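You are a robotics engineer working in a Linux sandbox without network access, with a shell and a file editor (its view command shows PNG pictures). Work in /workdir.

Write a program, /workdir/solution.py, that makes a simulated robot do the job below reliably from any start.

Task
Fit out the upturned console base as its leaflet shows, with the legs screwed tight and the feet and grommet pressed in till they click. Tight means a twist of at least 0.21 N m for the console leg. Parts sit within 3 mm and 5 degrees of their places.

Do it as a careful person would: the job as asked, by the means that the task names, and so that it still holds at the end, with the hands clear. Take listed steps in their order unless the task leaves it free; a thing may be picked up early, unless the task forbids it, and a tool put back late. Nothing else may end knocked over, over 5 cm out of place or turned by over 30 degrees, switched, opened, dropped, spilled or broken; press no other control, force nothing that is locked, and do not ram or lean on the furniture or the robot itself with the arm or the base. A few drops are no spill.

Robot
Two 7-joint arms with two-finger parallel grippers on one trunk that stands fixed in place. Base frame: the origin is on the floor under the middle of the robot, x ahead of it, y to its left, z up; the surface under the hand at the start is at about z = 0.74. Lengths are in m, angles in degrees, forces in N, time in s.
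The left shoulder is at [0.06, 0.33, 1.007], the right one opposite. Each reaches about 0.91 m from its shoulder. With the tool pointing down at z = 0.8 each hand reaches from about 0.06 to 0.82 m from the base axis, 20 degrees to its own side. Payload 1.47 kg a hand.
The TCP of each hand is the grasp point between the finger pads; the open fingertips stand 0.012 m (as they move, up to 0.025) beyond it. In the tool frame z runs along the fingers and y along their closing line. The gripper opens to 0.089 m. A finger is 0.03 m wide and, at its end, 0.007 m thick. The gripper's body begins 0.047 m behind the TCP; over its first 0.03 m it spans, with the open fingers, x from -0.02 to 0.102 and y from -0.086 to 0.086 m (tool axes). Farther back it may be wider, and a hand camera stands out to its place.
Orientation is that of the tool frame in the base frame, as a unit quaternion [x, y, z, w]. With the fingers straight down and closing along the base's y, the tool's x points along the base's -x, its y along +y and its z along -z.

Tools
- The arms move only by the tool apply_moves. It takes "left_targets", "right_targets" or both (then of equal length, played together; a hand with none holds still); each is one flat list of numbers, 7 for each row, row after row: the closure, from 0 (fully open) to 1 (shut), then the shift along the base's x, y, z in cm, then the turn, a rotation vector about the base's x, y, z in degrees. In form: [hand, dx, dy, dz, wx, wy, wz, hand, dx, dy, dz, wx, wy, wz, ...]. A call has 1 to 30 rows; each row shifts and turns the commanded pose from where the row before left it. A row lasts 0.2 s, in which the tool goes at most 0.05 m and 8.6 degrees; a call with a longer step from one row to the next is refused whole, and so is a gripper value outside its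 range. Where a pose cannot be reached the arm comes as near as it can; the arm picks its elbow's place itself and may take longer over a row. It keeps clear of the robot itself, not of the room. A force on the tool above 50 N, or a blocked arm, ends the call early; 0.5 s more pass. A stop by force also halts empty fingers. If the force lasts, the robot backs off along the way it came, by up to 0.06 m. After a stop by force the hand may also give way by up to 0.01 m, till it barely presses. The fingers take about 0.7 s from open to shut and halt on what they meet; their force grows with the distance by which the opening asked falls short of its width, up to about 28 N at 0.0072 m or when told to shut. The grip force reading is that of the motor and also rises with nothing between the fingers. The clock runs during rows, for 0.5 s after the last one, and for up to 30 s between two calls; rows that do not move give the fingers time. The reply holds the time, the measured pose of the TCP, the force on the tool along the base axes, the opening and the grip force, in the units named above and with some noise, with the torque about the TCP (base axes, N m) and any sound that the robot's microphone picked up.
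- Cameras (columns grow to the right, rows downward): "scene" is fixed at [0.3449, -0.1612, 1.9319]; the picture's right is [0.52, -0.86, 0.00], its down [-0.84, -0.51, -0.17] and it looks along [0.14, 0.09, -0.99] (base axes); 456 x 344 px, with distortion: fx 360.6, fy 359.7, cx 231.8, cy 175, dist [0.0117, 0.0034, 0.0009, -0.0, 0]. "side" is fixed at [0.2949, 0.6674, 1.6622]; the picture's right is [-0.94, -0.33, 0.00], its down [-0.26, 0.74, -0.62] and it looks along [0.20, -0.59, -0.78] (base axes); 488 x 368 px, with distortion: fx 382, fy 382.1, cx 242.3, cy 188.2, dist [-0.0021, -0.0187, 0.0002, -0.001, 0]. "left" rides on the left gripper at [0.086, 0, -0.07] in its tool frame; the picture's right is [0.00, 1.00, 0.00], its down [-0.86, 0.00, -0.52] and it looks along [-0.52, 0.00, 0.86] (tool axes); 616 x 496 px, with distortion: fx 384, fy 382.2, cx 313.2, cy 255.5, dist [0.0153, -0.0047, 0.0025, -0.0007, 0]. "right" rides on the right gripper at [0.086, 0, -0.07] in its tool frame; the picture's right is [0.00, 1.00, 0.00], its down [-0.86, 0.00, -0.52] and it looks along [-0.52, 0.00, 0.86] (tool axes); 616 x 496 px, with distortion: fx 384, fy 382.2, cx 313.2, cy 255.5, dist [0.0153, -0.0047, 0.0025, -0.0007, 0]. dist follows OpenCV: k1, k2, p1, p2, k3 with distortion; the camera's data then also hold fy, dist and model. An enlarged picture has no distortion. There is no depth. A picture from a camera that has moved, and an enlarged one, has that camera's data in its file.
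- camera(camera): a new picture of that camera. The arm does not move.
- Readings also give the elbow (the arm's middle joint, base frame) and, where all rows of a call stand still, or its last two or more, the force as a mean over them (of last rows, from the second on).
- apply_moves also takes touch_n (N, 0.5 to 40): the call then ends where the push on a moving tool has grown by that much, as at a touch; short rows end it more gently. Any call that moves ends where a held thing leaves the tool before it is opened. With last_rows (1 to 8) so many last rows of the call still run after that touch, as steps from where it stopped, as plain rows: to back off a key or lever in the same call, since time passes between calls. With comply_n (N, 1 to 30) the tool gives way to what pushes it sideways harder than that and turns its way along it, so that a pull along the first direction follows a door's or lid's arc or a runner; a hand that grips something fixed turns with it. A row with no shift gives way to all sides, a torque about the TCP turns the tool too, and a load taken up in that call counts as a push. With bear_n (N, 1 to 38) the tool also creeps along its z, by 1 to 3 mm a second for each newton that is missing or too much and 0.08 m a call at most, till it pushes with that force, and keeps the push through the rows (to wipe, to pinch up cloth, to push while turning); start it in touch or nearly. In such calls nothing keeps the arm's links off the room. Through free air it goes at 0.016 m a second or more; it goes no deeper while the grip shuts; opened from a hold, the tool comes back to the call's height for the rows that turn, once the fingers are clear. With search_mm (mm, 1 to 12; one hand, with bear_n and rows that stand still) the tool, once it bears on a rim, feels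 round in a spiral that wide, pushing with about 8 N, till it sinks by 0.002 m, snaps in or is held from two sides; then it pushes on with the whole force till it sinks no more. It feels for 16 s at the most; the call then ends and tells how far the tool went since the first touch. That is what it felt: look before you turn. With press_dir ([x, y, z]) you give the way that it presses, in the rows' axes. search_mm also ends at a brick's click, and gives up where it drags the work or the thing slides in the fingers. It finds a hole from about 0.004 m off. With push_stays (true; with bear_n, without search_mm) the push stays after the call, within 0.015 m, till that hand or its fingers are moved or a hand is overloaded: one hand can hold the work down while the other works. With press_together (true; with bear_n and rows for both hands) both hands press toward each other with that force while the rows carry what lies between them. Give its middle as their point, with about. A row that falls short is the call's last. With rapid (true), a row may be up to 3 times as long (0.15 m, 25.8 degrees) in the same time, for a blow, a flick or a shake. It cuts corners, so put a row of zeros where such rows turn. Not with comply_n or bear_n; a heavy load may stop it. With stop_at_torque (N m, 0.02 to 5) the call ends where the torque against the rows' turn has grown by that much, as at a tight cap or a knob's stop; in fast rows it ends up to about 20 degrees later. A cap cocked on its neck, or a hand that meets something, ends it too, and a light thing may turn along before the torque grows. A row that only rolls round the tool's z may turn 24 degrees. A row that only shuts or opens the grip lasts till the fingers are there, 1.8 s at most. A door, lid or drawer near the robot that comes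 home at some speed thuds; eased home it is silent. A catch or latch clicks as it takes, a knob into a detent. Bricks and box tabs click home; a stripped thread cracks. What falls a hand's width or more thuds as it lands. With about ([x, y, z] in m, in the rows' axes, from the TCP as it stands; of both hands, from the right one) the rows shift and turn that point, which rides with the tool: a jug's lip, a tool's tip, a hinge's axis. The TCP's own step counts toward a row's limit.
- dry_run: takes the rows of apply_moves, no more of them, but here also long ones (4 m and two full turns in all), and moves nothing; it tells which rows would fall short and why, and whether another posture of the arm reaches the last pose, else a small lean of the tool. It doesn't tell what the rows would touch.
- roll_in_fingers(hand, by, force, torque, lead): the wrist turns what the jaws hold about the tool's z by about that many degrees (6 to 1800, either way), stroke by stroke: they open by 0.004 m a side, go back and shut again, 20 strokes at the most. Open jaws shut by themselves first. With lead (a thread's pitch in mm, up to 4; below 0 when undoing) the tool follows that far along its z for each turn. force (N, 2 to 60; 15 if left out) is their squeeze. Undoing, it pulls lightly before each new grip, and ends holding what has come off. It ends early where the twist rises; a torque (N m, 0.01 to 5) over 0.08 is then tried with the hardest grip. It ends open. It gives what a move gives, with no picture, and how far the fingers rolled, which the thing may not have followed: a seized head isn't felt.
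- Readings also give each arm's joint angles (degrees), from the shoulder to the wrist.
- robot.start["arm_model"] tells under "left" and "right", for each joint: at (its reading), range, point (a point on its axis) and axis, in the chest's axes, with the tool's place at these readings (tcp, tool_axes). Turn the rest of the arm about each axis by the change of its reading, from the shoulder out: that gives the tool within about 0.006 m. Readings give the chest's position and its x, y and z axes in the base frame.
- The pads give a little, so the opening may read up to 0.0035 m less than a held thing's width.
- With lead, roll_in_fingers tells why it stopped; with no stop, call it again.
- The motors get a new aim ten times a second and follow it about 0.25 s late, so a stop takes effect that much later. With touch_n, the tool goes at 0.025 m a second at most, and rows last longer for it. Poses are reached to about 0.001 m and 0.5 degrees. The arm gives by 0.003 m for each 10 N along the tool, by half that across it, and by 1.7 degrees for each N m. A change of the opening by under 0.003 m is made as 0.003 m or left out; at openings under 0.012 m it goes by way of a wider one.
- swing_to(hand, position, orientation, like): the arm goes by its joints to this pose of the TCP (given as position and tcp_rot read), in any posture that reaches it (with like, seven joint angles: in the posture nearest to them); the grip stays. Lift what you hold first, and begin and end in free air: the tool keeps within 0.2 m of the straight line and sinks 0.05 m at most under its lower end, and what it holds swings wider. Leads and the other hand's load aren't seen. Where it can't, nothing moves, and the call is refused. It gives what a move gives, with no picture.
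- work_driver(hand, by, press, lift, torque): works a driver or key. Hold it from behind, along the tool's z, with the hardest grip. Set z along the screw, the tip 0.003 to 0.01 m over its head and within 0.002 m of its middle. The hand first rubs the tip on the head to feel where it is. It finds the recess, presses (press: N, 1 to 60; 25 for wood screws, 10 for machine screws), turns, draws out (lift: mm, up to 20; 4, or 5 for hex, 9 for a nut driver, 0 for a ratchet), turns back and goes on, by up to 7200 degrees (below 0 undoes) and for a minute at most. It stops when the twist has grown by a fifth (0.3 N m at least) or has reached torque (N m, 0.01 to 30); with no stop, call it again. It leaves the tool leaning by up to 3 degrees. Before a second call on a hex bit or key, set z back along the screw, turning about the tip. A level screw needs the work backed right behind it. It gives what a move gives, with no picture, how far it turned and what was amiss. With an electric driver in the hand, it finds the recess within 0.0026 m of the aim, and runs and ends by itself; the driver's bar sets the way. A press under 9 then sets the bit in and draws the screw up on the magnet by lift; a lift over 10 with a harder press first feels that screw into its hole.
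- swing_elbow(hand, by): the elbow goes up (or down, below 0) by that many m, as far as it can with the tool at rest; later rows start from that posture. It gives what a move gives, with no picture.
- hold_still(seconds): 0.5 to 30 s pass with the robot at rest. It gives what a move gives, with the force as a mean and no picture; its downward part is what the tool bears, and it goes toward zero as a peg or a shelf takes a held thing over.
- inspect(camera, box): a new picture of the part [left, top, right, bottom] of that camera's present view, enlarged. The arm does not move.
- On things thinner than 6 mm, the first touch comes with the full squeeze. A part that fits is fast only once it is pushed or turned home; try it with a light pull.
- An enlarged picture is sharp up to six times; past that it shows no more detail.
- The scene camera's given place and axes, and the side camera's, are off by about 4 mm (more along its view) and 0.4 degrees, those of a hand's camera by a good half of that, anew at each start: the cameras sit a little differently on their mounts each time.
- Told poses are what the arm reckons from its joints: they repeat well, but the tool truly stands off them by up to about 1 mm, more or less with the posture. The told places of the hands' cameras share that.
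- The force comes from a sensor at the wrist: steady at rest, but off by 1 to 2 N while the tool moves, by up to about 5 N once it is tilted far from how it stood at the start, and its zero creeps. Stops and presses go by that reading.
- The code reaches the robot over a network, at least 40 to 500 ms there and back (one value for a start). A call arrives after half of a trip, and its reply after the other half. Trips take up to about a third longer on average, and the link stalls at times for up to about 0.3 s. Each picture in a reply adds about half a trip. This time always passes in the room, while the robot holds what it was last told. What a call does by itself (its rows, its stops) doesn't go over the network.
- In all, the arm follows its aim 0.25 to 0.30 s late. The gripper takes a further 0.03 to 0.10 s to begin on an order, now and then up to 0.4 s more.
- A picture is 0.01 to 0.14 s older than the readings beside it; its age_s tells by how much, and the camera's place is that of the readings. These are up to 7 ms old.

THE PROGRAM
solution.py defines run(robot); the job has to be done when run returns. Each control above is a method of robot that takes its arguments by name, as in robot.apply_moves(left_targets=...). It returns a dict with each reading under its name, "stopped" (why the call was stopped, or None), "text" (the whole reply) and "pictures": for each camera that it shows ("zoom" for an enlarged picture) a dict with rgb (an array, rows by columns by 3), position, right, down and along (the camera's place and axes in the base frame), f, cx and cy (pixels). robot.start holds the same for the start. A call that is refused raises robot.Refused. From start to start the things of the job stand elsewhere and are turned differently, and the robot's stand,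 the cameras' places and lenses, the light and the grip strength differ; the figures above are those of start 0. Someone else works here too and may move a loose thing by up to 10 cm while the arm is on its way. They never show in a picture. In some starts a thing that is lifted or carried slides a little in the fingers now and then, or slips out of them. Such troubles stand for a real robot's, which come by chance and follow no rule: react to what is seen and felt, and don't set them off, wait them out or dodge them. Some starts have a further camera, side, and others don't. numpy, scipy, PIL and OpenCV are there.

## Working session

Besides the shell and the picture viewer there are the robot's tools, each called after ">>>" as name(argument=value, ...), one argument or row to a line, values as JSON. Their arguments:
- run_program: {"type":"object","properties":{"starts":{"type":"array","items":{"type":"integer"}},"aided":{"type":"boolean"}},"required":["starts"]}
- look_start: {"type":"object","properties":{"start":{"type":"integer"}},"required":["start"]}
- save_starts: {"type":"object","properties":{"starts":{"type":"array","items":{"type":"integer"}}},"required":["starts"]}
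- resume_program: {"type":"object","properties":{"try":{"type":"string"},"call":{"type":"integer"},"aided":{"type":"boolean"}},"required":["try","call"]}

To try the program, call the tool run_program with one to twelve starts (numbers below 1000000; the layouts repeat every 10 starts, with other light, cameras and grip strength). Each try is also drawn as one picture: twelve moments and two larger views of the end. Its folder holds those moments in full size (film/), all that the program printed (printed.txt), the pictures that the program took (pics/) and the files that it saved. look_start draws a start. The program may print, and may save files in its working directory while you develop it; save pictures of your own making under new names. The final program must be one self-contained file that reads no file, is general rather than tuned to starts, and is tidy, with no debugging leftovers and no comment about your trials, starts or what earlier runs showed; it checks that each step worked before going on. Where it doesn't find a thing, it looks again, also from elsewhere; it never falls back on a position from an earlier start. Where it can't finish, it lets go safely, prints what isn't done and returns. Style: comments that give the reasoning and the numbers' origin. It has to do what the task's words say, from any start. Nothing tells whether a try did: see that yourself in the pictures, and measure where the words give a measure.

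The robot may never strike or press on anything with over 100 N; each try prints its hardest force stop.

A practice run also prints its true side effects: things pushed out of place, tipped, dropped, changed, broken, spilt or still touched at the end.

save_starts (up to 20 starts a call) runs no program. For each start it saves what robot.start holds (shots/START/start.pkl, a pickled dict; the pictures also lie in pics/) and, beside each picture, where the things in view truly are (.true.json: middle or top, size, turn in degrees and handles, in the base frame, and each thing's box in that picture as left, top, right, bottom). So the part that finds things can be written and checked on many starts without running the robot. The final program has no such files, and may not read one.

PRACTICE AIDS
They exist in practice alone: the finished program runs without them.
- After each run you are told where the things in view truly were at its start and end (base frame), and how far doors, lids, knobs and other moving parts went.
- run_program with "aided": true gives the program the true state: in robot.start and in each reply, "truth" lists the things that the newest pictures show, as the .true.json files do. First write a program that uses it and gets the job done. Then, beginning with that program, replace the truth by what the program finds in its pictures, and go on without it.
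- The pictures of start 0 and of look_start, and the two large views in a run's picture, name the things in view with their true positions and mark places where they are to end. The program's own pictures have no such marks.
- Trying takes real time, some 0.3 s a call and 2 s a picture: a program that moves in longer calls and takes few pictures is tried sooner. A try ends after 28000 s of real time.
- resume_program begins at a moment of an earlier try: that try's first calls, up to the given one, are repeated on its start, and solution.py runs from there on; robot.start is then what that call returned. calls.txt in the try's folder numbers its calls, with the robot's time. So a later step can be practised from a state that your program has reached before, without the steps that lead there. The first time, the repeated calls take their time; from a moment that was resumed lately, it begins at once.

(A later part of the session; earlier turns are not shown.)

```bash
cd /workdir && cat src/h_job.py
```

```text
# ---------------------------------------------------------------- the job

# The task gives the bench's height; the jig holds the base's face 30 mm above it.
BASE_HEIGHT = 0.74 + 0.030
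# Legs are tight at 0.21 N m. This leaves room for the wrist sensor's error.
TIGHT = 0.3
# How far back along the tool the hand stands to look at a part before it closes in.
NEAR, FAR = 0.045, 0.09


class Job:
    def __init__(self, robot):
        self.robot, self.setbacks = robot, (Trouble, robot.Refused)
        self.bench, self.seats = Bench(shift(z=BASE_HEIGHT)), leaflet_seats()
        self.counts = Counter(seat.kind for seat in self.seats)
        # For the present seat: where the tool has gone for a part, and what the microphone has heard.
        self.tried, self.sounds = [], []
        self.arms = Arm(robot, 'left', self.sounds), Arm(robot, 'right', self.sounds)

    # ------------------------------------------------------------ looking

    def prepare(self):
        left, right = self.arms
        # The left hand moves away before it turns, since the cameras stand out by 0.11 m.
        left.move(shift(*[0.42, 0.28, 1.07] - left.pose[:3, 3]) @ left.pose)
        left.travel(left.parked, self.bench)
        # The right forearm may begin next to a wall. It swings clear if the hand turns well out in front.
        right.travel(downward(0.48, -0.22, 1.07, 0), self.bench)
        right.travel(right.parked, self.bench)
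        base = self.find_base(left)
        for arm in self.arms:
            self.calibrate(arm, base)
        # Each arm is true to about 1 mm, and so is its calibration.
        if apart(left.base, right.base)[0] > 4 * MM:
            raise Trouble('the arms disagree on where the base is')
        self.bench = Bench(shift(*(right.base - left.base)[:3, 3] / 2) @ left.base)
        self.survey(fixtures=True)

    def find_base(self, arm):
        """The base is a bright rectangle of 280 by 180 mm with studs and holes in the right places."""
        for x, y in ((0.55, 0.05), (0.55, -0.12), (0.55, 0.3), (0.42, 0.05), (0.42, -0.12)):
            arm.travel(downward(x, y, 1.08, 0, 12), self.bench)
            view = arm.look()
            plan = sample(cv2.medianBlur(view.rgb.min(axis=2), 5) * view.clear, view.project(GRID + BASE_HEIGHT * UP)[0])
            for share in (0.8, 0.7, 0.6, 0.9, 0.5):
                bright = ndimage.binary_opening(plan > share * np.percentile(plan[plan > 0], 97), iterations=3)
                for outline in patches(bright)[:3]:
                    pose, length, width = rectangle(outline, BASE_HEIGHT)
                    if abs(length - 0.28) < 0.02 and abs(width - 0.18) < 0.02:
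                        pose = pose @ turn(z=-90 * np.sign(pose[1, 0]))
                        pose, support = fit(BASE, pose, [view], (10, 10, 5, 1, 1, 3), reaches=(6, 4, 3, 2, 1.3, 0.8))
                        LOG('base', DESC(pose), round(support, 2), share)
                        if support > 0.5:
                            return shift(*pose[:2, 3], BASE_HEIGHT) @ turn(z=heading_of(pose))
        raise Trouble('the console base is not to be seen')

    def calibrate(self, arm, base):
        """Finds the camera's seat, its colour cast and the base, all as this arm reckons them."""
        self.make_room(arm)
        arm.jaws(WIDEST)
        arm.mount, arm.white = np.eye(4), np.ones(3)
        x, y = base[:2, 3]
        # The last pose is over bare board between the near studs.
        poses = [downward(x - 0.02, y + 0.04 * arm.side, BASE_HEIGHT + height, heading * arm.side)
                 for heading, height in ((-165, 0.16), (-80, 0.19), (80, 0.16), (0, 0.21))] + [base @ downward(-0.055, 0, 0.1, 0)]
        views = []
        for pose, strain in zip(poses, arm.postures(poses, self.bench)[1]):
            if strain < np.inf or pose is poses[-1]:
                arm.travel(pose, self.bench)
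                views.append(arm.look())

        arm.jaws(0)
        contact = base @ downward(-0.055, 0, fingertip(0), 0)
        arm.move(shift(z=0.012) @ contact)
        touched = arm.move(shift(z=-0.012) @ contact, speed=0.008, touch_n=3)
        height = arm.pose[2, 3] - contact[2, 3]
        arm.move(poses[-1])
        arm.jaws(WIDEST)
        arm.mount, arm.base, count, misfit = calibrate(views, shift(z=height) @ base)
        LOG('calibrated', arm.name, DESC(arm.base), 'mount', DESC(arm.mount), count, round(misfit, 2), touched)
        if not touched or count < 3 or misfit > 1:
            raise Trouble(f'the {arm.name} arm cannot make out where the base is')
        white = np.mean([np.median(view.rgb[view.silhouette(BASE.solids, arm.base) * view.clear > 0], axis=0) for view in views], axis=0)
        arm.white = white / white.mean()
        arm.travel(arm.parked, self.bench)

    def survey(self, fixtures=False):
        """Each hand looks over its half of the bench, and from further places if parts are missing."""
        views = []
        for spots in ([(0.46, 0.12, 0), (0.55, 0.12, 12), (0.66, 0.12, 25), (0.66, 0.34, 25), (0.55, 0.34, 12), (0.46, 0.34, 0)],
                      [(0.36, 0.28, 0), (0.36, 0.06, 0), (0.52, 0.02, 10), (0.68, 0.02, 30), (0.72, 0.24, 32), (0.52, 0.23, 10)]):
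            for arm in self.arms:
                self.make_room(arm)
                arm.jaws(WIDEST)
                for x, y, lean in spots:
                    pose = downward(x, self.bench.base[1, 3] + arm.side * y, 1.05, 0, lean)
                    if arm.postures(pose, self.bench)[1][0] < np.inf:
                        arm.travel(pose, self.bench)
                        views.append(arm.look())
            if fixtures:
                self.bench.map_fixtures(views)
            self.bench.find_parts(views, self.counts)
            if len(self.bench.parts) == sum(self.counts.values()):
                return

    def study(self, arm, part, tool):
        """Looks closely at a part on the way in to this pose, and corrects where it lies."""
        views = []
        for back in (FAR, NEAR):
            arm.travel(tool @ shift(z=-back), self.bench)
            views.append(arm.look(carry(part.pose, part.shape.corners)))
            starts = [part.pose] + search(part.shape, [part.pose], lattice(*[range(-6, 7, 2)] * 3), views)
            pose, support = best_fit(part.shape, starts, views, (5, 5, 5, 3, 3, 5))
            trust = belief(Part(part.kind, pose), fit(part.shape, pose, views[-1:], [1] * 6, reaches=[0.6])[1], views[-1:])
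            LOG('  study', DESC(pose), f'support {support:.2f} belief {trust:.2f}', ERR(arm, part.kind, pose))
            if trust < LIKELY or apart(part.pose, pose)[0] > 0.012:
                raise Trouble(f'the {part.kind} is no longer where it was')
            part.pose = pose
        self.bench.settle(part)

    def check_hold(self, arm):
        """Looks how the part sits in the fingers. It can only have slid along the pads, or turned about their line."""
        shape, held, pads = arm.part.shape, arm.held, arm.hold @ shift(z=fingertip(arm.opening) - 5 * MM)
        views = [arm.look(carry(held, shape.corners))]
        pose, support = fit(shape, held, views, (1, 0.3, 0.5, 0.05, 0.05, 2), reaches=(1.3, 0.8, 0.6, 0.6), pivot=pads)
        turned = [held @ pads @ turn(y=angle) @ inverse(pads) for angle in range(-30, 31, 5)]
        slides = lattice(np.arange(-15, 16, 1.5), [0], np.arange(-9, 25, 1.5)) @ arm.pose[:3, :3].T
        LOG('  hold', OFF(held @ pads, pose @ pads), f'support {support:.2f}', ERR(arm, arm.part.kind, pose))
        slid, better = best_fit(shape, [pose] + search(shape, turned, slides, views, keep=3), views,
                                (5, 0.3, 5, 0.05, 5, 2), reaches=(1.3, 0.8, 0.6, 0.6), pivot=pads)
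        # A free fit always gains a little by following glints and shadows.
        if better > support + 0.06:
            LOG('  SLID', OFF(held @ pads, slid @ pads), f'support {better:.2f}', ERR(arm, arm.part.kind, slid))
            pose, support = slid, better
        if support < 0.35:
            raise Trouble(f'the {arm.part.kind} does not show in the {arm.name} hand as it should')
        arm.hold = inverse(pose) @ arm.pose

    def sits(self, arm, kind, pose):
        """Looks whether a part sits at this pose, within the 3 mm and 5 degrees that the task allows."""
        views = [arm.look(carry(pose, SHAPES[kind].corners))]
        found, support = fit(SHAPES[kind], pose, views, (3, 3, 1, 0.5, 0.5, 2), reaches=(2, 1.3, 0.8, 0.6, 0.6))
        LOG('  seat', OFF(pose, found), f'support {support:.2f}', ERR(arm, kind, found))
        distance, angle = apart(pose, found)
        return support > 0.5 and distance < 3 * MM and (angle if kind in SPINS else tilt_of(found)) < 5

    # ------------------------------------------------------------ handling

    def make_room(self, arm):
        for other in self.arms:
            if other is not arm and apart(other.pose, other.parked)[0] > 0.01:
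                other.travel(other.parked, self.bench)

    def close_on(self, arm, part, grip):
        """Goes in along the fingers, feeling for anything in the way, and grips."""
        goal = part.pose @ grip.tool
        arm.jaws(grip.opening * MM)
        arm.travel(goal @ shift(z=-NEAR), self.bench)
        arm.move(goal, speed=0.025, touch_n=4)
        if apart(arm.pose, goal)[0] > 3 * MM:
            raise Trouble(f'the fingers met something on their way to the {part.kind}')
        arm.jaws(0)
        LOG('  grip', round(arm.opening / MM, 1), OFF(goal, arm.pose), arm.read('force'))
        # The pads give by up to 3.5 mm.
        if not -4.5 < arm.opening / MM - grip.width < 2:
            arm.jaws(grip.opening * MM)
            raise Trouble(f'the fingers did not close squarely on the {part.kind}')
        # The pads have drawn the part to their middle.
        arm.part, arm.hold = part, grip.tool @ shift(*(inverse(goal) @ arm.pose)[:3, 3] * [1, 0, 1])

    def let_go(self, arm):
        part, arm.part = arm.part, None
        arm.jaws(arm.opening + (PLAY + 2) * MM)
        arm.move(arm.pose @ shift(z=-NEAR), speed=0.06)

    def pick_up(self, seat, parts):
        """Takes the handiest of these parts for the seat. Returns the arm, the grip's width and the route on."""
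        def bias(part, tool):
            # What has fallen on the base is in the way. Outer parts are in one arm's reach only, so they go first.
            on_base = np.all(np.abs((inverse(self.bench.base) @ part.pose)[:2, 3]) < (0.1, 0.15))
            return -20 * on_base - 2 * abs(part.pose[1, 3]) + 2 * sum(np.abs(tool - pose).max() < 0.3 and apart(tool, pose)[0] < 0.02 for pose in earlier)

        earlier = list(self.tried)
        arm, part, grip, _ = Planner(self.bench, self.arms, seat).choose(self.arms, parts, bias)
        self.tried.append(part.pose @ grip.tool)
        self.make_room(arm)
        # If the close look calls for quite another grip, the part may be moved while the hand swings round to it.
        for _ in range(3):
            arm.jaws(grip.opening * MM)
            self.study(arm, part, part.pose @ grip.tool)
            here = arm.pose
            _, _, grip, route = Planner(self.bench, self.arms, seat).choose(
                [arm], [part], lambda part, tool: bias(part, tool) + np.linalg.norm(tool - here))
            if np.all(apart(here, part.pose @ grip.tool @ shift(z=-NEAR)) < (0.02, 20)):
                break
        self.close_on(arm, part, grip)
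        self.bench.parts.remove(part)
        # Straight up, out of any hole or stand and off any stud or leg.
        arm.move(shift(z=0.055 if part.kind == 'plinth' else 0.03) @ arm.pose, speed=0.05)
        self.check_hold(arm)
        return arm, grip.width, route

    def hand_over(self, giver, pose, taker, grip):
        part = giver.part
        self.bring(giver, pose)
        part.pose = giver.held
        taker.jaws(grip.opening * MM)
        taker.travel(part.pose @ grip.tool @ shift(z=-FAR), self.bench)
        self.close_on(taker, part, grip)
        self.let_go(giver)
        giver.move(giver.pose @ shift(z=NEAR - FAR))
        self.make_room(taker)
        self.check_hold(taker)

    def bring(self, arm, pose):
        """Carries the part to this pose, and makes up for any slide on the way."""
        arm.travel(pose @ arm.hold, self.bench)
        self.check_hold(arm)
        arm.move(pose @ arm.hold)

    def set_down(self, arm, seat):
        """Puts the part on a free spot of the bench: upright if that can be done, else as it lay."""
        part, planner = arm.part, Planner(self.bench, self.arms, seat)
        for route in (planner.onto_bench, planner.aside):
            if (pose := route(arm, part, arm.hold, round(arm.opening / MM))) is not None:
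                break
        else:
            raise Trouble(f'there is no free spot for the {part.kind}')
        self.bring(arm, shift(z=0.02) @ pose)
        # After a touch the hand may give way by up to 10 mm, which is too far to drop the part.
        for depth in (3 * MM, 0):
            if arm.held[2, 3] > pose[2, 3] + 1.5 * MM:
                arm.move(shift(z=-depth) @ pose @ arm.hold, speed=0.01, touch_n=3)
        LOG('  set down', OFF(pose, arm.held), arm.reply['stopped'] is not None)
        if apart(arm.held, pose)[0] > 6 * MM:
            raise Trouble(f'something is in the way of the {part.kind} on the bench')
        self.let_go(arm)
        part.pose = pose
        self.bench.parts.append(part)

    # ------------------------------------------------------------ fitting

    def insert(self, arm, seat, home):
        """Lowers the part into its seat. If it catches, a light push takes it over the chamfers,
        a spiral finds the hole, and a slight turn finds the holes for a plate's pins."""
        def to_go():
            LOG('  insert', OFF(home, arm.held), arm.read('force'), self.sounds)
            return arm.held[2, 3] - home[2, 3] - seat.rest

        caught, pins = 2.5 * MM, 7 * MM * (seat.kind == 'plate')
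        for _ in range(3):
            self.bring(arm, shift(z=seat.entry + 0.015) @ home)
            if tilt_of(arm.pose) < 170:
                raise Trouble(f'the {seat.kind} has turned too far in the fingers')
            arm.move(shift(z=seat.rest - MM) @ home @ arm.hold, speed=0.012, touch_n=3)
            if to_go() > caught:
                arm.bear(6, 1.5 + to_go() / 0.012)
            if to_go() > caught + pins:
                arm.rows([np.zeros(6)] * 5, bear_n=6, search_mm=3)
            for angle in (4, -8, 4) if pins else ():
                if to_go() > caught:
                    arm.rows([[0, 0, 0, 0, 0, angle / 10]] * 10, bear_n=5)
            if to_go() <= caught:
                return
            arm.move(shift(z=seat.entry + 0.015 - seat.rest - to_go()) @ arm.pose, speed=0.04)
        raise Trouble(f'the {seat.kind} does not go into its seat')

    def press(self, arm, seat, home):
        """Presses ever harder till the click: first in the grip, then, as that slides from about 20 N on, with the fingertips."""
        def clicked():
            return any('snap' in sound for sound in self.sounds)

        def push(newtons):
            lowest = arm.pose[2, 3] - 5 * MM
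            for force in newtons:
                if not clicked() and arm.pose[2, 3] > lowest:
                    arm.bear(force, 2)
                    LOG('  press', force, round((arm.pose[2, 3] - lowest) / MM - 5, 1), arm.read('force'), self.sounds)

        if arm.part:
            push([14])
            self.let_go(arm)
        if not clicked():
            # Half open, the tips span the grommet's hole.
            opening = 0.026 if seat.kind == 'grommet' else 0
            top = downward(*home[:2, 3], home[2, 3] + 11 * MM + fingertip(opening), heading_of(arm.pose))
            arm.jaws(opening)
            arm.move(shift(z=0.015) @ top)
            arm.move(shift(z=-2 * MM) @ top, speed=0.012, touch_n=3)
            push([22, 30, 38])
            # The robot may take a part that both tips have touched for held, and stop as they leave it.
            with suppress(Trouble):
                arm.move(shift(z=0.015) @ top)
            arm.jaws(0.06)
            arm.move(shift(z=NEAR) @ top)
        if not clicked():
            raise Trouble(f'the {seat.kind} did not click')

    def screw(self, arm, seat, home):
        """Grips the leg anew, square on its stud, and rolls it down its four turns of 1.25 mm till it is tight."""
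        arm.part = None
        arm.jaws(0.042)
        arm.move(downward(*home[:2, 3], home[2, 3] + seat.rest + 8 * MM + fingertip(0.032), heading_of(arm.pose)), speed=0.025, touch_n=4)
        # A call ends by itself after about a minute, or some 1000 degrees.
        for _ in range(3):
            arm.call(self.robot.roll_in_fingers, True, hand=arm.name, by=900, force=20, torque=TIGHT, lead=1.25)
            arm.closure = 1 - arm.opening / WIDEST
            LOG('  screw', arm.reply['fingers rolled'], arm.reply['strokes'], arm.reply['stopped'], self.sounds)
            if 'torque asked' in (arm.reply['stopped'] or ''):
                arm.move(shift(z=NEAR) @ arm.pose)
                return
        raise Trouble('the leg does not get tight')

    def deliver(self, seat):
        """Gets a part into the seat, in as many stages as that takes. Returns the arm and the part's pose at home."""
        for _ in range(4):
            arm, width, route = self.pick_up(seat, self.bench.loose(seat.kind))
            planner = Planner(self.bench, self.arms, seat)
            if route is Planner.into_other_hand and (meeting := planner.into_other_hand(arm, arm.part, arm.hold, width)):
                self.hand_over(arm, *meeting)
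                arm, width, route = meeting[1], meeting[2].width, Planner.into_seat
            if route is Planner.into_seat and (home := planner.into_seat(arm, arm.part, arm.hold, width)) is not None:
                self.insert(arm, seat, home)
                return arm, home
            self.set_down(arm, seat)
        raise Trouble(f'no grip on the {seat.kind} leads to its seat')

    def revisit(self, seat):
        """The same, if a part has stayed in the seat after a setback."""
        grip = GRIPS[seat.kind][0]
        for arm in self.arms:
            home = Planner(self.bench, self.arms, seat).into_seat(arm, None, grip.tool, grip.width)
            if home is not None:
                self.make_room(arm)
                arm.jaws(0.06)
                arm.travel(home @ grip.tool @ shift(z=-FAR), self.bench)
                if any(self.sits(arm, seat.kind, shift(z=height) @ home) for height in {seat.rest, 0}):
                    arm.move(home @ grip.tool @ shift(z=-NEAR))
                    return arm, home
                break
        return None

    def make_fast(self, seat, arm, home):
        if seat.kind in ('grommet', 'foot'):
            self.press(arm, seat, home)
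        elif seat.kind == 'leg':
            self.screw(arm, seat, home)
        elif arm.part:
            self.let_go(arm)
        if not self.sits(arm, seat.kind, home):
            raise Trouble(f'the {seat.kind} does not sit in its place')
        self.bench.parts.append(Part(seat.kind, self.bench.base @ seat.place, fitted=True))

    # ------------------------------------------------------------ the whole

    def free_hands(self, seat):
        """Backs off, lays down what is held, and parks both arms. A step that fails doesn't hold up the next."""
        for arm in sorted(self.arms, key=lambda arm: arm.part is not None):
            if arm.part is None and apart(arm.pose, arm.parked)[0] < 0.01:
                continue
            with suppress(*self.setbacks):
                arm.move(shift(z=NEAR) @ arm.pose if arm.part else arm.pose @ shift(z=-NEAR), speed=0.025, touch_n=15)
            with suppress(*self.setbacks):
                if arm.part:
                    self.set_down(arm, seat)
            with suppress(*self.setbacks):
                if arm.part:
                    arm.move(shift(z=self.bench.level - arm.pose[2, 3]) @ arm.pose, speed=0.02, touch_n=4)
                    self.let_go(arm)
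            with suppress(*self.setbacks):
                arm.travel(arm.parked, self.bench)

    def persist(self, task, seat):
        """Tries a task again after each setback, six times in all, and tells whether it worked."""
        for attempt in range(6):
            try:
                task(seat, attempt)
                return True
            except self.setbacks as setback:
                print(f'{seat}: {setback}')
                LOGTROUBLE(self, setback)
                self.free_hands(seat)
        return False

    def fill(self, seat, attempt):
        if attempt == 0:
            self.tried.clear()
            self.sounds.clear()
        elif placed := self.revisit(seat):
            return self.make_fast(seat, *placed)
        else:
            self.survey()
        self.make_fast(seat, *self.deliver(seat))

    def fetch_feet(self, seat, attempt):
        """Once the far plinth stands, no hand gets at a foot close behind it, midway between the arms."""
        if attempt > 0:
            self.survey()
        for foot in self.bench.loose('foot'):
            if 0.1 < foot.pose[0, 3] - self.bench.base[0, 3] < 0.17 and abs(foot.pose[1, 3]) < 0.12:
                self.set_down(self.pick_up(seat, [foot])[0], seat)

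    def work(self):
        """Fills the seats in order, and returns those that are left."""
        todo = list(self.seats)
        if self.persist(lambda *_: self.prepare(), todo[0]):
            while todo and self.persist(self.fill, todo[0]):
                LOGDONE(self, todo[0])
                if todo.pop(0).kind == 'leg' and todo[0].kind == 'plinth':
                    self.persist(self.fetch_feet, todo[-1])
        self.free_hands(self.seats[0])
        return todo


def run(robot):
    left = Job(robot).work()
    print('Not done: ' + ', '.join(map(str, left)) if left else 'The console base is fitted out.')
```

```bash
cd /workdir && cat src/c_vision.py && cat h3.py reg.sh g3.py c6.py
```

```text
# ---------------------------------------------------------------- pictures

COLOURS = 'green', 'wood', 'brass', 'red', 'dark', 'light'


def sample(image, pixels):
    """The image's values at these pixels (rows x columns x 2); zero outside it."""
    return cv2.remap(image, pixels.astype(np.float32), None, cv2.INTER_LINEAR)


class View:
    """A picture of a hand's camera, without distortion, with the fingers masked out."""

    def __init__(self, picture, told, fingers, mount, white):
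        self.lens = np.array([[picture['f'], 0, picture['cx']],
                              [0, picture.get('fy', picture['f']), picture['cy']], [0, 0, 1]])
        self.told, self.camera, self.fingers = told, told @ mount, list(map(faces_of, fingers))
        self.eye = self.camera[:3, 3]
        rgb = picture['rgb'] if 'dist' not in picture else cv2.undistort(picture['rgb'], self.lens, picture['dist'])
        self.rgb, self.clipped = (rgb / white).astype(np.float32), (rgb[..., 0] > 248) & (rgb[..., 2] < 235)
        self.zoom = picture['f'] / 384

        hidden = self.silhouette(fingers, np.eye(4))
        hidden[[0, -1]] = hidden[:, [0, -1]] = 1
        self.clear = 1 - cv2.dilate(hidden, np.ones((int(9 * self.zoom),) * 2)).astype(np.float32)

        # Slopes of brightness and of two colour differences, relative to the local brightness.
        # Colour counts more: a grey foot is about as bright as the green bench.
        red, green, blue = cv2.split(self.rgb)
        blur = 0.9 * self.zoom ** 0.5
        grey = (red + green + blue) / 3
        layers = cv2.merge([cv2.GaussianBlur(grey, (0, 0), blur),
                            cv2.GaussianBlur(2.5 * (green - (red + blue) / 2), (0, 0), 1.5 * blur),
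                            cv2.GaussianBlur(0.7 * (red - blue), (0, 0), 1.5 * blur)])
        self.level = cv2.GaussianBlur(grey, (0, 0), 3 * blur) + 20
        self.slopes = [cv2.Sobel(layers, -1, *order, scale=1 / 8) for order in ((1, 0), (0, 1))]

    @cached_property
    def colours(self):
        """A mask for each of COLOURS. The limits lie between the materials' log colour ratios once
        the base is made white: bench (0.11, 0.05), plywood (0.06, 0.5), brass (0.37, 1.2),
        grommet and plinth (-0.02, 0.45), steel and black or grey plastic (0, 0)."""
        red, green, blue = cv2.split(np.log(cv2.GaussianBlur(self.rgb, (0, 0), 1.5) + 8))
        tint, warmth = green - (red + blue) / 2, red - blue
        bench, grey = (tint > 0.05) & (warmth < 0.28), (tint <= 0.05) & (warmth < 0.22)
        # Light is told from dark by the bench or, where that is out of view, by the white base.
        light = green > (np.median(green[bench]) + 0.25 if bench.mean() > 0.05 else np.percentile(green, 90) - 0.45)
        # A board's top edge can be redder than the camera is able to show.
        reddish = ((tint <= 0.03) & (warmth >= 0.22)) | (self.clipped & (tint < 0.1) & (warmth > 0.12))
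        return np.dstack([bench, (tint > 0.03) & (tint < 0.17) & (warmth >= 0.28), (tint >= 0.17) & (warmth > 0.6),
                          reddish, grey & ~light, grey & light]).astype(np.float32)

    def project(self, points):
        """The pixels of these points, and how many pixels a metre spans there."""
        local = (points - self.eye) @ self.camera[:3, :3]
        depth = np.maximum(local[..., 2], 0.005)
        return local[..., :2] / depth[..., None] * self.lens.diagonal()[:2] + self.lens[:2, 2], self.lens[0, 0] / depth

    def shows(self, points):
        return sample(self.clear, self.project(points)[0][None])[0] > 0.9

    def silhouette(self, solids, pose):
        mask = np.zeros(self.rgb.shape[:2], np.uint8)
        for corners in solids:
            pixels = self.project(carry(pose, corners))[0]
            cv2.fillConvexPoly(mask, cv2.convexHull(pixels.round().astype(np.int32)), 1)
        return mask

    def edges(self, shape, pose):
        """The shape's edge points that this view shows: place, pixel, scale, the edge's
        normal in the picture, and whether the point lies on an outline."""
        seen, outline = shape.edges((self.eye - pose[:3, 3]) @ pose[:3, :3])
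        points = carry(pose, shape.points[seen])
        pixels, scale = self.project(points)
        along = self.project(points + MM * shape.tangents[seen] @ pose[:3, :3].T)[0] - pixels
        length = np.linalg.norm(along, axis=1)
        normals = along[:, ::-1] * [1, -1] / (length[:, None] + 1e-9)
        keep = self.shows(points)
        # Where the fingers are in the picture, a point may still lie in front of them.
        masked = ~keep & np.all((pixels > 8) & (pixels < np.array(self.clear.shape[::-1]) - 8), axis=1)
        if masked.any():
            keep[masked] = in_sight(points[masked], self.eye, self.fingers, 1.5 * MM)
        keep &= length > 0.25 * MM * scale
        return points[keep], pixels[keep], scale[keep], normals[keep], outline[keep]

    def contrast(self, pixels, normals, outline):
        """At pixels (n x m x 2): the slope across each of the n edges, and how surely (0 to 1)
        an edge of that direction lies there."""
        right, down = (sample(slope, pixels) for slope in self.slopes)
        # Brightness counts less on outlines, where shadows and the sheen of round things would mislead.
        gains = np.where(outline[:, None, None], [0.45, 1, 1], [1, 0.5, 1])
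        u, v = (np.float32(part[:, None, None] * gains) for part in normals.T)
        across, along = np.sum((right * u + down * v) ** 2, axis=2), np.sum((right * v - down * u) ** 2, axis=2)
        # The grain of a picture gives slopes of about 1 % a pixel.
        grain = (0.01 * sample(self.level, pixels) / self.zoom ** 0.5) ** 2
        return np.sqrt(across), across / (across + 4 * along + grain + 1e-6)

    def match(self, pixels, scale, normals, outline, reach):
        """How far along its normal (m) each edge point is from the likeliest edge, and how sure that edge is."""
        steps = np.linspace(-2.5, 2.5, 21)
        width = np.maximum(reach * scale, 0.7)
        probes = pixels[:, None] + (width[:, None] * steps)[..., None] * normals[:, None]
        slope, sure = self.contrast(probes, normals, outline)
        before, here, after = slope[:, :-2], slope[:, 1:-1], slope[:, 2:]
        merit = sure[:, 1:-1] * (here >= before) * (here > after) * np.exp(-steps[1:-1] ** 2 / 4)
        best = np.arange(len(pixels)), np.argmax(merit * here ** 0.3, axis=1)
        between = (before[best] - after[best]) / (2 * (before[best] + after[best] - 2 * here[best]) - 1e-9)
        return (steps[best[1] + 1] + 0.25 * np.clip(between, -1, 1)) * width / scale, merit[best]


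def fit(shape, pose, views, give, reaches=(3, 2, 1.3, 0.8, 0.6, 0.6), pivot=np.eye(4)):
    """Moves the shape's edges onto those in the views, looking less far (mm) in each round.
    Give is how far the pose may be off (mm, degrees) along and about the axes of the pivot, a frame
    on the shape. Returns the pose and the share of its edges that the views bear out."""
    spring = 0.6 * MM / (np.array(give) * np.repeat([MM, np.pi / 180], 3))
    gone, support = np.zeros(6), 0.0
    for reach in reaches:
        hinge, rows, gaps, merits, weights = pose @ pivot, [], [], [], []
        for view in views:
            points, pixels, scale, normals, outline = view.edges(shape, pose)
            if len(points) < 10:
                continue
            gap, merit = view.match(pixels, scale, normals, outline, reach * MM)
            slant = np.sum(normals * (pixels - view.lens[:2, 2]), axis=1) / view.lens[0, 0]
            way = np.c_[normals, -slant] @ view.camera[:3, :3].T @ hinge[:3, :3]
            rows.append(np.c_[way, np.cross(carry(inverse(hinge), points), way)])
            gaps.append(gap), merits.append(merit), weights.append(np.where(outline, 1, 0.5))
        if not rows:
            return pose, 0.0
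        rows, gaps, merits, weights = map(np.concatenate, (rows, gaps, merits, weights))
        change = np.zeros(6)
        for _ in range(4):
            trust = weights * merits / (1 + ((gaps - rows @ change) / (0.5 * reach * MM)) ** 2)
            change = np.linalg.solve(rows.T * trust @ rows + np.diag(spring ** 2),
                                     rows.T * trust @ gaps - spring ** 2 * gone)
        gone += change
        pose = hinge @ shift(*change[:3]) @ turn(*np.degrees(change[3:])) @ inverse(pivot)
        support = np.average(merits, weights=weights)
    return pose, support


def best_fit(shape, starts, *others, **options):
    return max((fit(shape, start, *others, **options) for start in starts), key=lambda found: found[1])


def search(shape, poses, offsets, views, keep=2):
    """Tries each pose at each offset, and returns those that put most of the edges on edges."""
    tried = []
    for pose in poses:
        score = np.zeros(len(offsets))
        for view in views:
            edges = view.edges(shape, pose)
            points, _, _, normals, outline = (values[::1 + len(values) // 60] for values in edges)
            if len(points):
                score += view.contrast(view.project(points[:, None] + offsets)[0], normals, outline)[1].mean(axis=0)
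        tried.append((score.max(), shift(*offsets[score.argmax()]) @ pose))
    return [pose for _, pose in sorted(tried, key=lambda item: -item[0])[:keep]]


def calibrate(views, base):
    """The camera's true seat on its mount and the base's pose, from views of the base with the
    hand turned in different ways. The base lies level, at a height that is known from touch."""
    sightings = []
    for view in views:
        starts = [base] + search(BASE, [base], lattice(range(-12, 13), range(-12, 13), (-3, 0, 3)), [view])
        pose, support = best_fit(BASE, starts, [view], (10, 10, 5, 1, 1, 3), reaches=(4, 3, 2, 1.3, 0.8, 0.6, 0.6))
        if support > 0.55:
            points, pixels, scale = view.edges(BASE, pose)[:3]
            sightings.append((view, carry(inverse(pose), points[::5]), pixels[::5], scale[::5, None]))

    def poses(x):
        return shift(*x[:3] * MM) @ turn(*x[3:6]), base @ shift(*x[6:8] * MM) @ turn(z=x[8])

    def misfit(x):
        mount, placed = poses(x)
        # The told seat is off by about 2.5 mm and 0.25 degrees.
        errors = [0.5 * x[:3] / 2.5, 0.5 * x[3:6] / 0.25]
        for view, points, pixels, scale in sightings:
            moved = carry(view.camera @ inverse(view.told @ mount) @ placed, points)
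            errors.append(np.ravel((view.project(moved)[0] - pixels) / scale / MM))
        return np.concatenate(errors)

    result = least_squares(misfit, np.zeros(9), loss='soft_l1', f_scale=0.5)
    return (*poses(result.x), len(sightings), np.std(result.fun))


# h3.py i j k...: detection regression on the surveys
from h2 import *
S=pickle.load(open('v/surveys.pk','rb'))
def load(i):
    f,pics,T=S[i];J=job_of(f);R=f.rsplit('/',1)[0]
    return J,[view(f'{R}/p{k:03d}.pkl') for k in pics],T
def mid(p): return (p.pose@shift(y=0.026*(p.kind=='plinth')))[:3,3]
def judge(B,T):
    bad=[];used=set()
    for t in T:
        k=KIND[t['name']];P=[p for p in B.parts if p.kind==k]
        p=min(P,key=lambda p:np.linalg.norm(mid(p)-t['centre']),default=None);d=np.linalg.norm(mid(p)-t['centre'])/MM if p else 999
        if d<25: used.add(p)
        if d>5 or (abs(tilt_of(p.pose)-t['tilt'])>10): bad.append(f"{k} {t['centre']} t{t['tilt']}: "+(f"{d:.0f}mm t{tilt_of(p.pose):.0f}" if d<25 else 'MISSED'))
    bad+=[f'FALSE {p.kind} {mid(p)}' for p in B.parts if p not in used and not p.fitted and T]
    return bad
if __name__=='__main__':
    if not os.environ.get('V'): dev.LOG=lambda *a:None
    for i in eval(sys.argv[1]):
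        J,views,T=load(i);t0=time.time();J.bench.find_parts(views,J.counts);b=judge(J.bench,T)
        if b or os.environ.get('V'): print(i,S[i][0][14:16],f'{S[i][1][0]}-{S[i][1][-1]}',f'{time.time()-t0:.0f}s',b,flush=True)
SK="(28,29,30,31,46,47,48,49,61,62,63,64,74)"
OMP_NUM_THREADS=1 python h3.py "[i for i in range(0,len(S),2) if i not in $SK]" > v/r1.txt 2>&1 &
OMP_NUM_THREADS=1 python h3.py "[i for i in range(1,len(S),2) if i not in $SK]" > v/r2.txt 2>&1; wait
sort -n v/r1.txt v/r2.txt | tr -d "'" | cut -c1-220
from g1 import *
ims=[]
for i in range(3):
    J,views,c=load(i);B=J.bench;t0=time.time()
    B.find_parts(views,J.counts);print('time',time.time()-t0)
    for p in B.loose('plinth'):
        print('  middle',(p.pose@shift(y=0.026))[:3,3]*1000,'truth',c, 'axes',p.pose[2,:3])
    pickle.dump([(p.kind,p.pose,p.fitted) for p in B.parts],open(f'v/fallen{i}.pk','wb'))
import dev
from dev import *
COUNTS=dict(grommet=1,plate=4,leg=4,plinth=2,foot=4)
KIND={'cable grommet':'grommet','leg plate':'plate','console leg':'leg','plinth board':'plinth','glide foot':'foot'}
ims=[];log=[]
dev.LOG=lambda *a: log.append(a)
for R in sys.argv[1:]:
    T,D=dataset(R);vs=D['left']['views']+D['right']['views'];t0=time.time();log.clear()
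    B=Bench(D['right']['b']);B.map_fixtures(vs);t1=time.time();B.find_parts(vs,COUNTS)
    print(R,len(B.parts),'time',round(t1-t0,1),round(time.time()-t1,1),'wall',round(GRID[0,(B.fixed[0]>1.5).sum(),1]-B.base[1,3],4))
    sc={a[3]:a[2] for a in log};o=[]
    for t in T:
        if t['name'] not in KIND: continue
        k=KIND[t['name']];c=lambda p:(p.pose@shift(y=0.026*(k=='plinth')))[:3,3]-t['centre']
        P=[p for p in B.parts if p.kind==k]
        if not P: print('MISSING',t);continue
        p=min(P,key=lambda p:np.linalg.norm(c(p)));e=np.linalg.norm(c(p))*1000
        o.append(f"{k[:3]} {sc[desc(p.pose)]:.2f} {e:.1f}mm {tilt_of(p.pose)-t['tilt']:.0f}d"+(' !!!' if e>3.5 else ''))
    print('  ',' | '.join(o))
    for a in log:
        if 'drop' in a[0]: print(*a)
    pickle.dump(dict(fixed=B.fixed,base=B.base,bare=B.bare,open=B.open,parts=[(p.kind,p.pose) for p in B.parts]),open(R+'/bench.pk','wb'))
    ims.append(cv2.applyColorMap(np.clip((B.relief()-B.level)*3500+20*B.bare,0,255).astype(np.uint8),cv2.COLORMAP_TURBO)[::-1,::-1][40:470])
mont('v/a.png',2,1.1,ims[:6])
```

```bash
cd /workdir && cat src/a_geom.py src/b_shapes.py src/e_hand.py; cat build.py
```

```text
import itertools
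from collections import Counter
from contextlib import suppress
from dataclasses import dataclass
from functools import cache, cached_property

import cv2
import numpy as np
from scipy import ndimage
from scipy.optimize import least_squares
from scipy.spatial import ConvexHull
from scipy.spatial.distance import cdist
from scipy.spatial.transform import Rotation

MM = 0.001
UP = np.array([0.0, 0.0, 1.0])


# ---------------------------------------------------------------- poses (4 x 4 matrices)

def shift(x=0.0, y=0.0, z=0.0):
    pose = np.eye(4)
    pose[:3, 3] = x, y, z
    return pose


def turn(x=0.0, y=0.0, z=0.0):
    """A turn by a rotation vector in degrees."""
    pose = np.eye(4)
    pose[:3, :3] = cv2.Rodrigues(np.radians([x, y, z]))[0]
    return pose


def frame(origin, axes):
    """The pose with this origin and these x, y and z axes, which may be rounded."""
    return shift(*origin) @ turn(*Rotation.from_matrix(np.transpose(axes)).as_rotvec(degrees=True))


def inverse(pose):
    return np.linalg.inv(pose)


def carry(pose, points):
    """Points (n x 3) in the frame that the pose, or each of a stack of poses, is given in."""
    return points @ np.swapaxes(pose[..., :3, :3], -1, -2) + pose[..., None, :3, 3]


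def step_between(start, end):
    """The shift (m) and the rotation vector (degrees), in base axes, from one pose to another."""
    twist = Rotation.from_matrix(end[:3, :3] @ start[:3, :3].T).as_rotvec(degrees=True)
    return end[:3, 3] - start[:3, 3], twist


def apart(one, other):
    """The distance (m) and the angle (degrees) between two poses."""
    return np.linalg.norm(step_between(one, other), axis=1)


def heading_of(pose):
    return np.degrees(np.arctan2(pose[1, 0], pose[0, 0]))


def tilt_of(pose):
    return np.degrees(np.arccos(np.clip(pose[..., 2, 2], -1, 1)))


def lattice(x, y, z):
    """All combinations of these coordinates (mm), as points."""
    return np.array(list(itertools.product(x, y, z))) * MM


def downward(x, y, z, heading, lean=0.0):
    """A tool pose with the fingers down and the camera's side toward the heading.
    A lean above 0 swings the fingers toward the heading, which raises the camera."""
    return shift(x, y, z) @ turn(z=heading) @ turn(y=-lean) @ turn(x=180)


# ---------------------------------------------------------------- shapes

def lathe(*profile, at=(0, 0)):
    """The corners of a round body about z, from (radius, height) pairs in mm."""
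    angles = np.linspace(0, 2 * np.pi, 48 if profile[0][0] > 10 else 16, endpoint=False)
    return np.array([[at[0] + radius * np.cos(a), at[1] + radius * np.sin(a), height]
                     for radius, height in profile for a in angles]) * MM


def skin(solids, spacing):
    """Points all over the surfaces of convex solids, about this far apart."""
    points = []
    for corners in solids:
        for triangle in corners[ConvexHull(corners).simplices]:
            steps = int(np.ptp(triangle, axis=0).max() / spacing) + 1
            shares = [(a, b, steps - a - b) for a in range(steps + 1) for b in range(steps + 1 - a)]
            points.append(shares @ triangle / steps)
    points = np.vstack(list(solids) + points)
    return points[np.unique(np.rint(points / spacing), axis=0, return_index=True)[1]]


def faces_of(corners):
    """The planes (outward normal, offset) that bound a convex solid."""
    return np.unique(ConvexHull(corners).equations.round(6), axis=0)


def in_sight(points, eye, solids, swell):
    """Which points the eye sees past these convex solids, given by their planes and swollen by this much."""
    seen = np.ones(len(points), bool)
    for planes in solids:
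        outside = points[seen] @ planes[:, :3].T + planes[:, 3] - swell
        rate = (eye - points[seen]) @ planes[:, :3].T + 1e-12
        enters = np.where(rate < 0, -outside / rate, 0).max(axis=1)
        leaves = np.where(rate > 0, -outside / rate, 1).min(axis=1)
        seen[seen] = enters >= leaves
    return seen


class Shape:
    """A union of convex solids, with the rims of its holes, as points along its edges."""

    def __init__(self, solids, rims=(), spacing=3 * MM):
        self.solids, self.planes, rows = solids, list(map(faces_of, solids)), []

        def add(start, end, one_face, other_face):
            length = np.linalg.norm(end - start)
            count = max(1, round(length / spacing))
            for share in (np.arange(count) + 0.5) / count:
                rows.append([start + share * (end - start), (end - start) / length, one_face, other_face])

        for corners in solids:
            hull = ConvexHull(corners)
            for face, neighbours in enumerate(hull.neighbors):
                for opposite, other in enumerate(neighbours):
                    normals = hull.equations[[face, other], :3]
                    if other > face and normals[0] @ normals[1] < 0.9999:
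                        add(*corners[np.delete(hull.simplices[face], opposite)], *normals)
        for rim, facing in rims:
            for start, end in zip(rim, np.roll(rim, 1, axis=0)):
                add(start, end, facing * UP, facing * UP / 2)
        self.points, self.tangents, *self.faces = np.swapaxes(rows, 0, 1)
        self.sharp = np.sum(self.faces[0] * self.faces[1], axis=1) < 0.75
        self.corners = np.vstack(solids)

    @cached_property
    def surface(self):
        return skin(self.solids, 6 * MM)

    def edges(self, eye):
        """Which edge points an eye at this place sees, and which of them lie on a solid's outline."""
        rays = eye - self.points
        one, other = (np.sum(normals * rays, axis=1) > 0 for normals in self.faces)
        seen = np.flatnonzero((one != other) | (one & self.sharp))
        if len(self.planes) > 1:
            # Shrunk a little, the solids do not hide their own edges.
            seen = seen[in_sight(self.points[seen], eye, self.planes, -0.1 * MM)]
        return seen, (one != other)[seen]

    def lowest(self, pose):
        return carry(pose, self.corners)[:, 2].min()

    def resting(self, pose, height):
        """The pose, raised or lowered till the shape rests on a level at that height."""
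        return shift(z=height - self.lowest(pose)) @ pose


STUDS = [(x, y) for x in (45, -45) for y in (95, -95)]
BASE = Shape([lattice((-90, 90), (-140, 140), (-0.2, 0))] + [lathe((4, 0), (4, 24), at=stud) for stud in STUDS],
             [(lathe((18.2, 0)), 1)]
             + [(lathe((3.3, 0), at=(x, y + side)), 1) for x, y in STUDS for side in (-22, 22)], spacing=6 * MM)
SHAPES = {
    'grommet': Shape([lathe((22, 2), (22, 11)), lathe((16, -11), (18, -9), (18, 2))],
                     [(lathe((14, 11)), 1), (lathe((14, -11)), -1)]),
    'plate': Shape([lattice((-31, 31), (-19, 19), (-3.5, 1.5)), lathe((14, 1.5), (14, 10.5))]
                   + [lathe((2, -10.5), (3, -9.5), (3, -3.5), at=(x, 0)) for x in (-22, 22)],
                   [(lathe((4.4, 10.5)), 1), (lathe((4.4, -3.5)), -1)]),
    'leg': Shape([lathe((16, -30), (16, -18)), lathe((16, -18), (16, 28), (14, 30))],
                 [(lathe((4.3, -30)), -1), (lathe((9.1, 30)), 1)]),
    'plinth': Shape([lattice((-135, 135), (-6, 6), (-31, 31))]
                    + [lathe((20.5, -8), (20.5, 2), at=(x, 37.5)) for x in (-95, 95)]
                    + [lattice((x - 8, x + 8), (6, 18.5), (-8, 2)) for x in (-95, 95)]
                    + [lattice((x - 15, x + 15), (6, 7.5), (-16, 10)) for x in (-95, 95)],
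                    [(lathe((16.5, 5 * up - 3), at=(x, 37.5)), up) for x in (-95, 95) for up in (1, -1)], spacing=6 * MM),
    'foot': Shape([lathe((21, -1), (21, 9), (19, 11)), lathe((7, -11), (8, -10), (8, -1))]),
}


# ---------------------------------------------------------------- the hand and its grips

WIDEST = 0.0888
# The jaws open at least this many mm wider than a part to pass over it.
PLAY = 10
CAMERA = frame([0.086, 0, -0.07], [[0, 1, 0], [-0.856, 0, -0.517], [-0.517, 0, 0.856]])
# The gripper's body, the box on its back, the camera on its strut and the wrist, each about 3 mm oversize.
PALM = [np.vstack([lattice((-21, 21), (-54, 54), [-46]), lattice((-39, 39), (-52, 52), [-150])]),
        lattice((-58, -33), (-18, 18), (-118, -72)),
        np.vstack([lattice([x], (-17, 17), [z]) for x, z in ((99, -59), (112, -83), (30, -130), (30, -108), (71, -76))]),
        lathe((42, -288), (50, -150))]


def fingertip(opening):
    """How far the fingertips stand beyond the TCP. The fingers ride on 55 mm links, which
    gives the stated 12 mm when open and 25 mm at the most."""
    return np.sqrt(0.055 ** 2 - (opening / 2 - 0.009) ** 2) - 0.030


def finger_solids(opening):
    """Pad, back and linkage of each finger, in the tool frame, as measured in side views."""
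    half, tip = opening / 2 / MM, fingertip(opening) / MM
    finger = [lattice((-15, 15), (half, half + 7), (tip - 39, tip)),
              lattice((-8, 8), (half + 7, half + 13.5), (tip - 45, tip - 9)),
              np.vstack([lattice((-14.5, 14.5), (half + 2, half + 18), (tip - 56, tip - 41)),
                         lattice((-14.5, 14.5), (13, 30), (-60, -50))]),
              np.vstack([lattice((-7, 7), (half + 8, half + 20), (tip - 56, tip - 42)),
                         lattice((-7, 7), (45, 54 + 0.75 * half), (tip - 75, tip - 65))])]
    return [corners * [1, side, 1] for corners in finger for side in (1, -1)]


@cache
def hand_points(millimetres):
    """Points all over the hand at this opening."""
    return np.vstack([skin(finger_solids(millimetres * MM), 4 * MM), skin(PALM, 11 * MM)])


@dataclass(eq=False)
class Grip:
    tool: np.ndarray  # the tool's pose in the part's frame
    width: int  # mm between the pads
    opening: int  # mm between the pads on the way in
    bite: float  # mm that the tips pass the middle of what they pinch
    pitch: float  # degrees between the fingers and the way down into the part's seat; NaN for a rough grip
    fitting: bool  # whether the part can go into its seat in this grip


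def pinches(width, places, headings, pitches, bites, rolls=(0,), fitting=False):
    """All grips of these choices, in mm and degrees, each with a narrow and a wide way in."""
    return [Grip(downward(*np.multiply(place, MM), heading, pitch) @ turn(z=roll) @ shift(z=bite * MM - fingertip(width * MM)),
                 width, width + play, bite, pitch, fitting)
            for place, heading, pitch, bite, roll in itertools.product(places, headings, pitches, bites, rolls)
            for play in (PLAY, 2 * PLAY) if bite > 0 or 30 <= abs(pitch) <= 150]


ROUND, ALONG, ACROSS = range(-180, 180, 15), (0, 180), (90, 270)
RINGS = [(-95, 37.5, -3), (95, 37.5, -3)]
# A part is fitted straight from above, with the tips 1.5 mm or more clear of what they would meet.
# A board is held off its middle, so that the camera sees a ring.
GRIPS = {
    'grommet': (pinches(44, [(0, 0, 6.5)], ROUND, [0], [2.5], fitting=True)
                + pinches(44, [(0, 0, 6.5)], ROUND, ROUND, [3, 7, 12])
                + pinches(36, [(0, 0, -4)], ROUND, [180], [4])
                + pinches(36, [(0, 0, -4)], ROUND, [-165, 165], [1])),
    'plate': (pinches(28, [(0, 0, 6)], ROUND, [0], [3], fitting=True)
              + pinches(38, [(0, 0, -1)], ALONG, ROUND, [-8, -6, -4, -2, 0, 3, 6, 10])
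              + pinches(62, [(0, 0, -1)], ACROSS, ROUND, [-8, -6, -4, -2, 0, 3, 6, 10])),
    'leg': (pinches(32, [(0, 0, 18)], ROUND, [0], [4, 8, 13], fitting=True)
            + pinches(32, [(0, 0, 14), (0, 0, 3), (0, 0, -12)], ROUND, ROUND, [3, 7, 12])),
    'plinth': (pinches(12, [(30, 0, 20)], [0], [0], [8, 14], fitting=True)
               + pinches(12, [(-30, 0, 20)], [180], [0], [8, 14], fitting=True)
               + pinches(12, [(-30, 0, 20), (30, 0, 20)], ALONG, [-20, 0, 20], [8])
               + pinches(12, [(-30, 0, -20), (30, 0, -20)], ALONG, [180], [4, 12])
               + pinches(41, RINGS, [90], range(-135, 0, 15), [7, 12])
               + pinches(41, RINGS, [270], range(15, 136, 15), [7, 12])
               + pinches(62, [(-40, 0, 0), (40, 0, 0)], [90], [-90, 90], [3, 9], rolls=[-90, 90])),
    'foot': (pinches(42, [(0, 0, 5)], ROUND, [0], [2.5, 4, 8, 12], fitting=True)
             + pinches(42, [(0, 0, 5)], ROUND, ROUND, [3, 7, 12])
             + pinches(16, [(0, 0, -6)], ROUND, [180], [3])),
}


def rough_grips(part):
    """Level pinches on whatever the part offers as it lies, with no regard to its faces. Friction holds
    it as long as the two places that the pads touch are about opposite, here within 25 degrees."""
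    points = carry(part.pose, skin(part.shape.solids, 2 * MM))
    for heading, lean, offset, bite in itertools.product(ROUND, (-20, 0, 20, 35, 50), (0, -9, 9), (-6, -3, 0, 4, 8)):
        tips = downward(*part.pose[:3, 3], heading_of(part.pose) + heading, lean) @ shift(offset * MM, 0, bite * MM)
        x, y, z = carry(inverse(tips), points).T / MM
        between, near = ((np.abs(x) < 15 + margin) & (z < margin) for margin in (-2, 2))
        if not between.any() or np.ptp(y[near]) > min(np.ptp(y[between]) + 2, WIDEST / MM - PLAY):
            continue
        low, high = y[between].min(), y[between].max()
        one, other = (np.c_[x, z][between & (np.abs(y - pad) < 0.3)] for pad in (low, high))
        if cdist(one, other).min() < 0.47 * (high - low):
            width = round(high - low)
            tool = tips @ shift(0, (low + high) / 2 * MM, -fingertip(width * MM))
            yield Grip(inverse(part.pose) @ tool, width, width + PLAY, bite, np.nan, False)


def second_grips(kind, hold, width):
    """The fitting grips that the other hand can take while one holds the part, the deepest first."""
    holder = [ConvexHull(corners).equations
              for corners in PALM + finger_solids(width * MM) + finger_solids((width + PLAY) * MM)]
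    free = []
    for grip in GRIPS[kind]:
        if grip.fitting and grip.opening == grip.width + PLAY:
            points = carry(inverse(hold) @ grip.tool, hand_points(grip.opening)[::2])
            if all((points @ planes[:, :3].T + planes[:, 3]).max(axis=1).min() > 3 * MM for planes in holder):
                free.append(grip)
    return sorted(free, key=lambda grip: -grip.bite)


import glob,sys,re
src=''.join(open(f).read() for f in sorted(glob.glob('/workdir/src/?_*.py')))
if sys.argv[1]=='final':
    src=''.join(l for l in src.splitlines(True) if not re.search(r'\bLOG\w*\(',l))
else:
    src+=open('/workdir/hooks.py').read()+f'MAXTROUBLE={sys.argv[1]}\n'+''.join(open(f).read() for f in sys.argv[2:])
compile(src,'s','exec');open('/workdir/solution.py','w').write(src);print(len(src.splitlines()),'lines')
```

```bash
cd /workdir && python build.py 14 && cat h2.py | head -60 && (OMP_NUM_THREADS=1 V=1 python h3.py "[25]" > v/o1.txt 2>&1 & OMP_NUM_THREADS=1 V=1 python h3.py "[69]" > v/o2.txt 2>&1; wait; cut -c1-200 v/o1.txt v/o2.txt)
```

```text
1582 lines
# hard detection cases: (run, state call, kind)
import dev
from dev import *
dev.USETOOL=True
KIND={'cable grommet': 'grommet', 'leg plate': 'plate', 'console leg': 'leg', 'plinth board': 'plinth', 'glide foot': 'foot'}
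def surveys(R):
    """(state file, picture numbers) of each survey after a trouble"""
    out=[];cur=[]
    for f in sorted(glob.glob(f'{R}/p*.pkl')):
        p=pickle.load(open(f,'rb'))
        if abs(p['tool'][2,3]-1.05)<0.005 and 'dist' in p: cur.append((int(f[-7:-4]),p['call']))
        elif cur: out.append(cur);cur=[]
    if cur: out.append(cur)
    st=sorted(int(f.split('state')[1][:-3]) for f in glob.glob(f'{R}/state*.gz'))
    return [(f'{R}/state{max(s for s in st if s<c[0][1])}.gz',[k for k,_ in c]) for c in out if c[0][1]>st[0]]
def truths(R,pics):
    T={}
    for k in pics:
        for t in pickle.load(open(f'{R}/p{k:03d}.pkl','rb'))['truth'] or []:
            if t['name'] in KIND: T[t.get('id') or (t['name'],tuple(np.round(t['centre'],2)))]=t
    return list(T.values())
if __name__=='__main__':
    S=[]
    for R in sorted(glob.glob('runs/028*')):
        for f,pics in surveys(R): S.append((f,pics,truths(R,pics)))
    pickle.dump(S,open('v/surveys.pk','wb'));print(len(S));print(S[0][2][0])
    print([(i,f[14:16],p[0],len(p)) for i,(f,p,_) in enumerate(S)])
found foot 0.82 [764.48  98.15 753.52] head -1.7 tilt 35.1
  dropped foot 0.44 [583.11  59.03 784.8 ] head -19.1 tilt 34.8
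25 73 215-238 17s ['foot [0.583, 0.059, 0.783] t35: MISSED']
found plinth 0.71 [620.37 443.36 774.64] head 179.8 tilt 0.0
found plinth 0.71 [ 619.87 -482.63  773.79] head -0.1 tilt 0.0
found leg 0.66 [730.33 316.87 757.53] head -178.0 tilt 90.0
found leg 0.64 [ 426.43 -333.79  755.64] head -116.2 tilt 90.0
  dropped leg 0.41 [557.65  79.15 796.29] head -90.2 tilt 84.7
found foot 0.78 [ 783.92 -378.31  750.48] head -53.3 tilt 0.0
found foot 0.83 [586.94 310.93 753.56] head 79.7 tilt 0.0
found foot 0.76 [ 839.8  -268.45  750.24] head 93.7 tilt 0.0
found foot 0.74 [555.69 156.95 753.55] head 156.8 tilt 8.2
69 77 136-159 14s ['leg [0.571, 0.092, 0.786] t90: MISSED']
```

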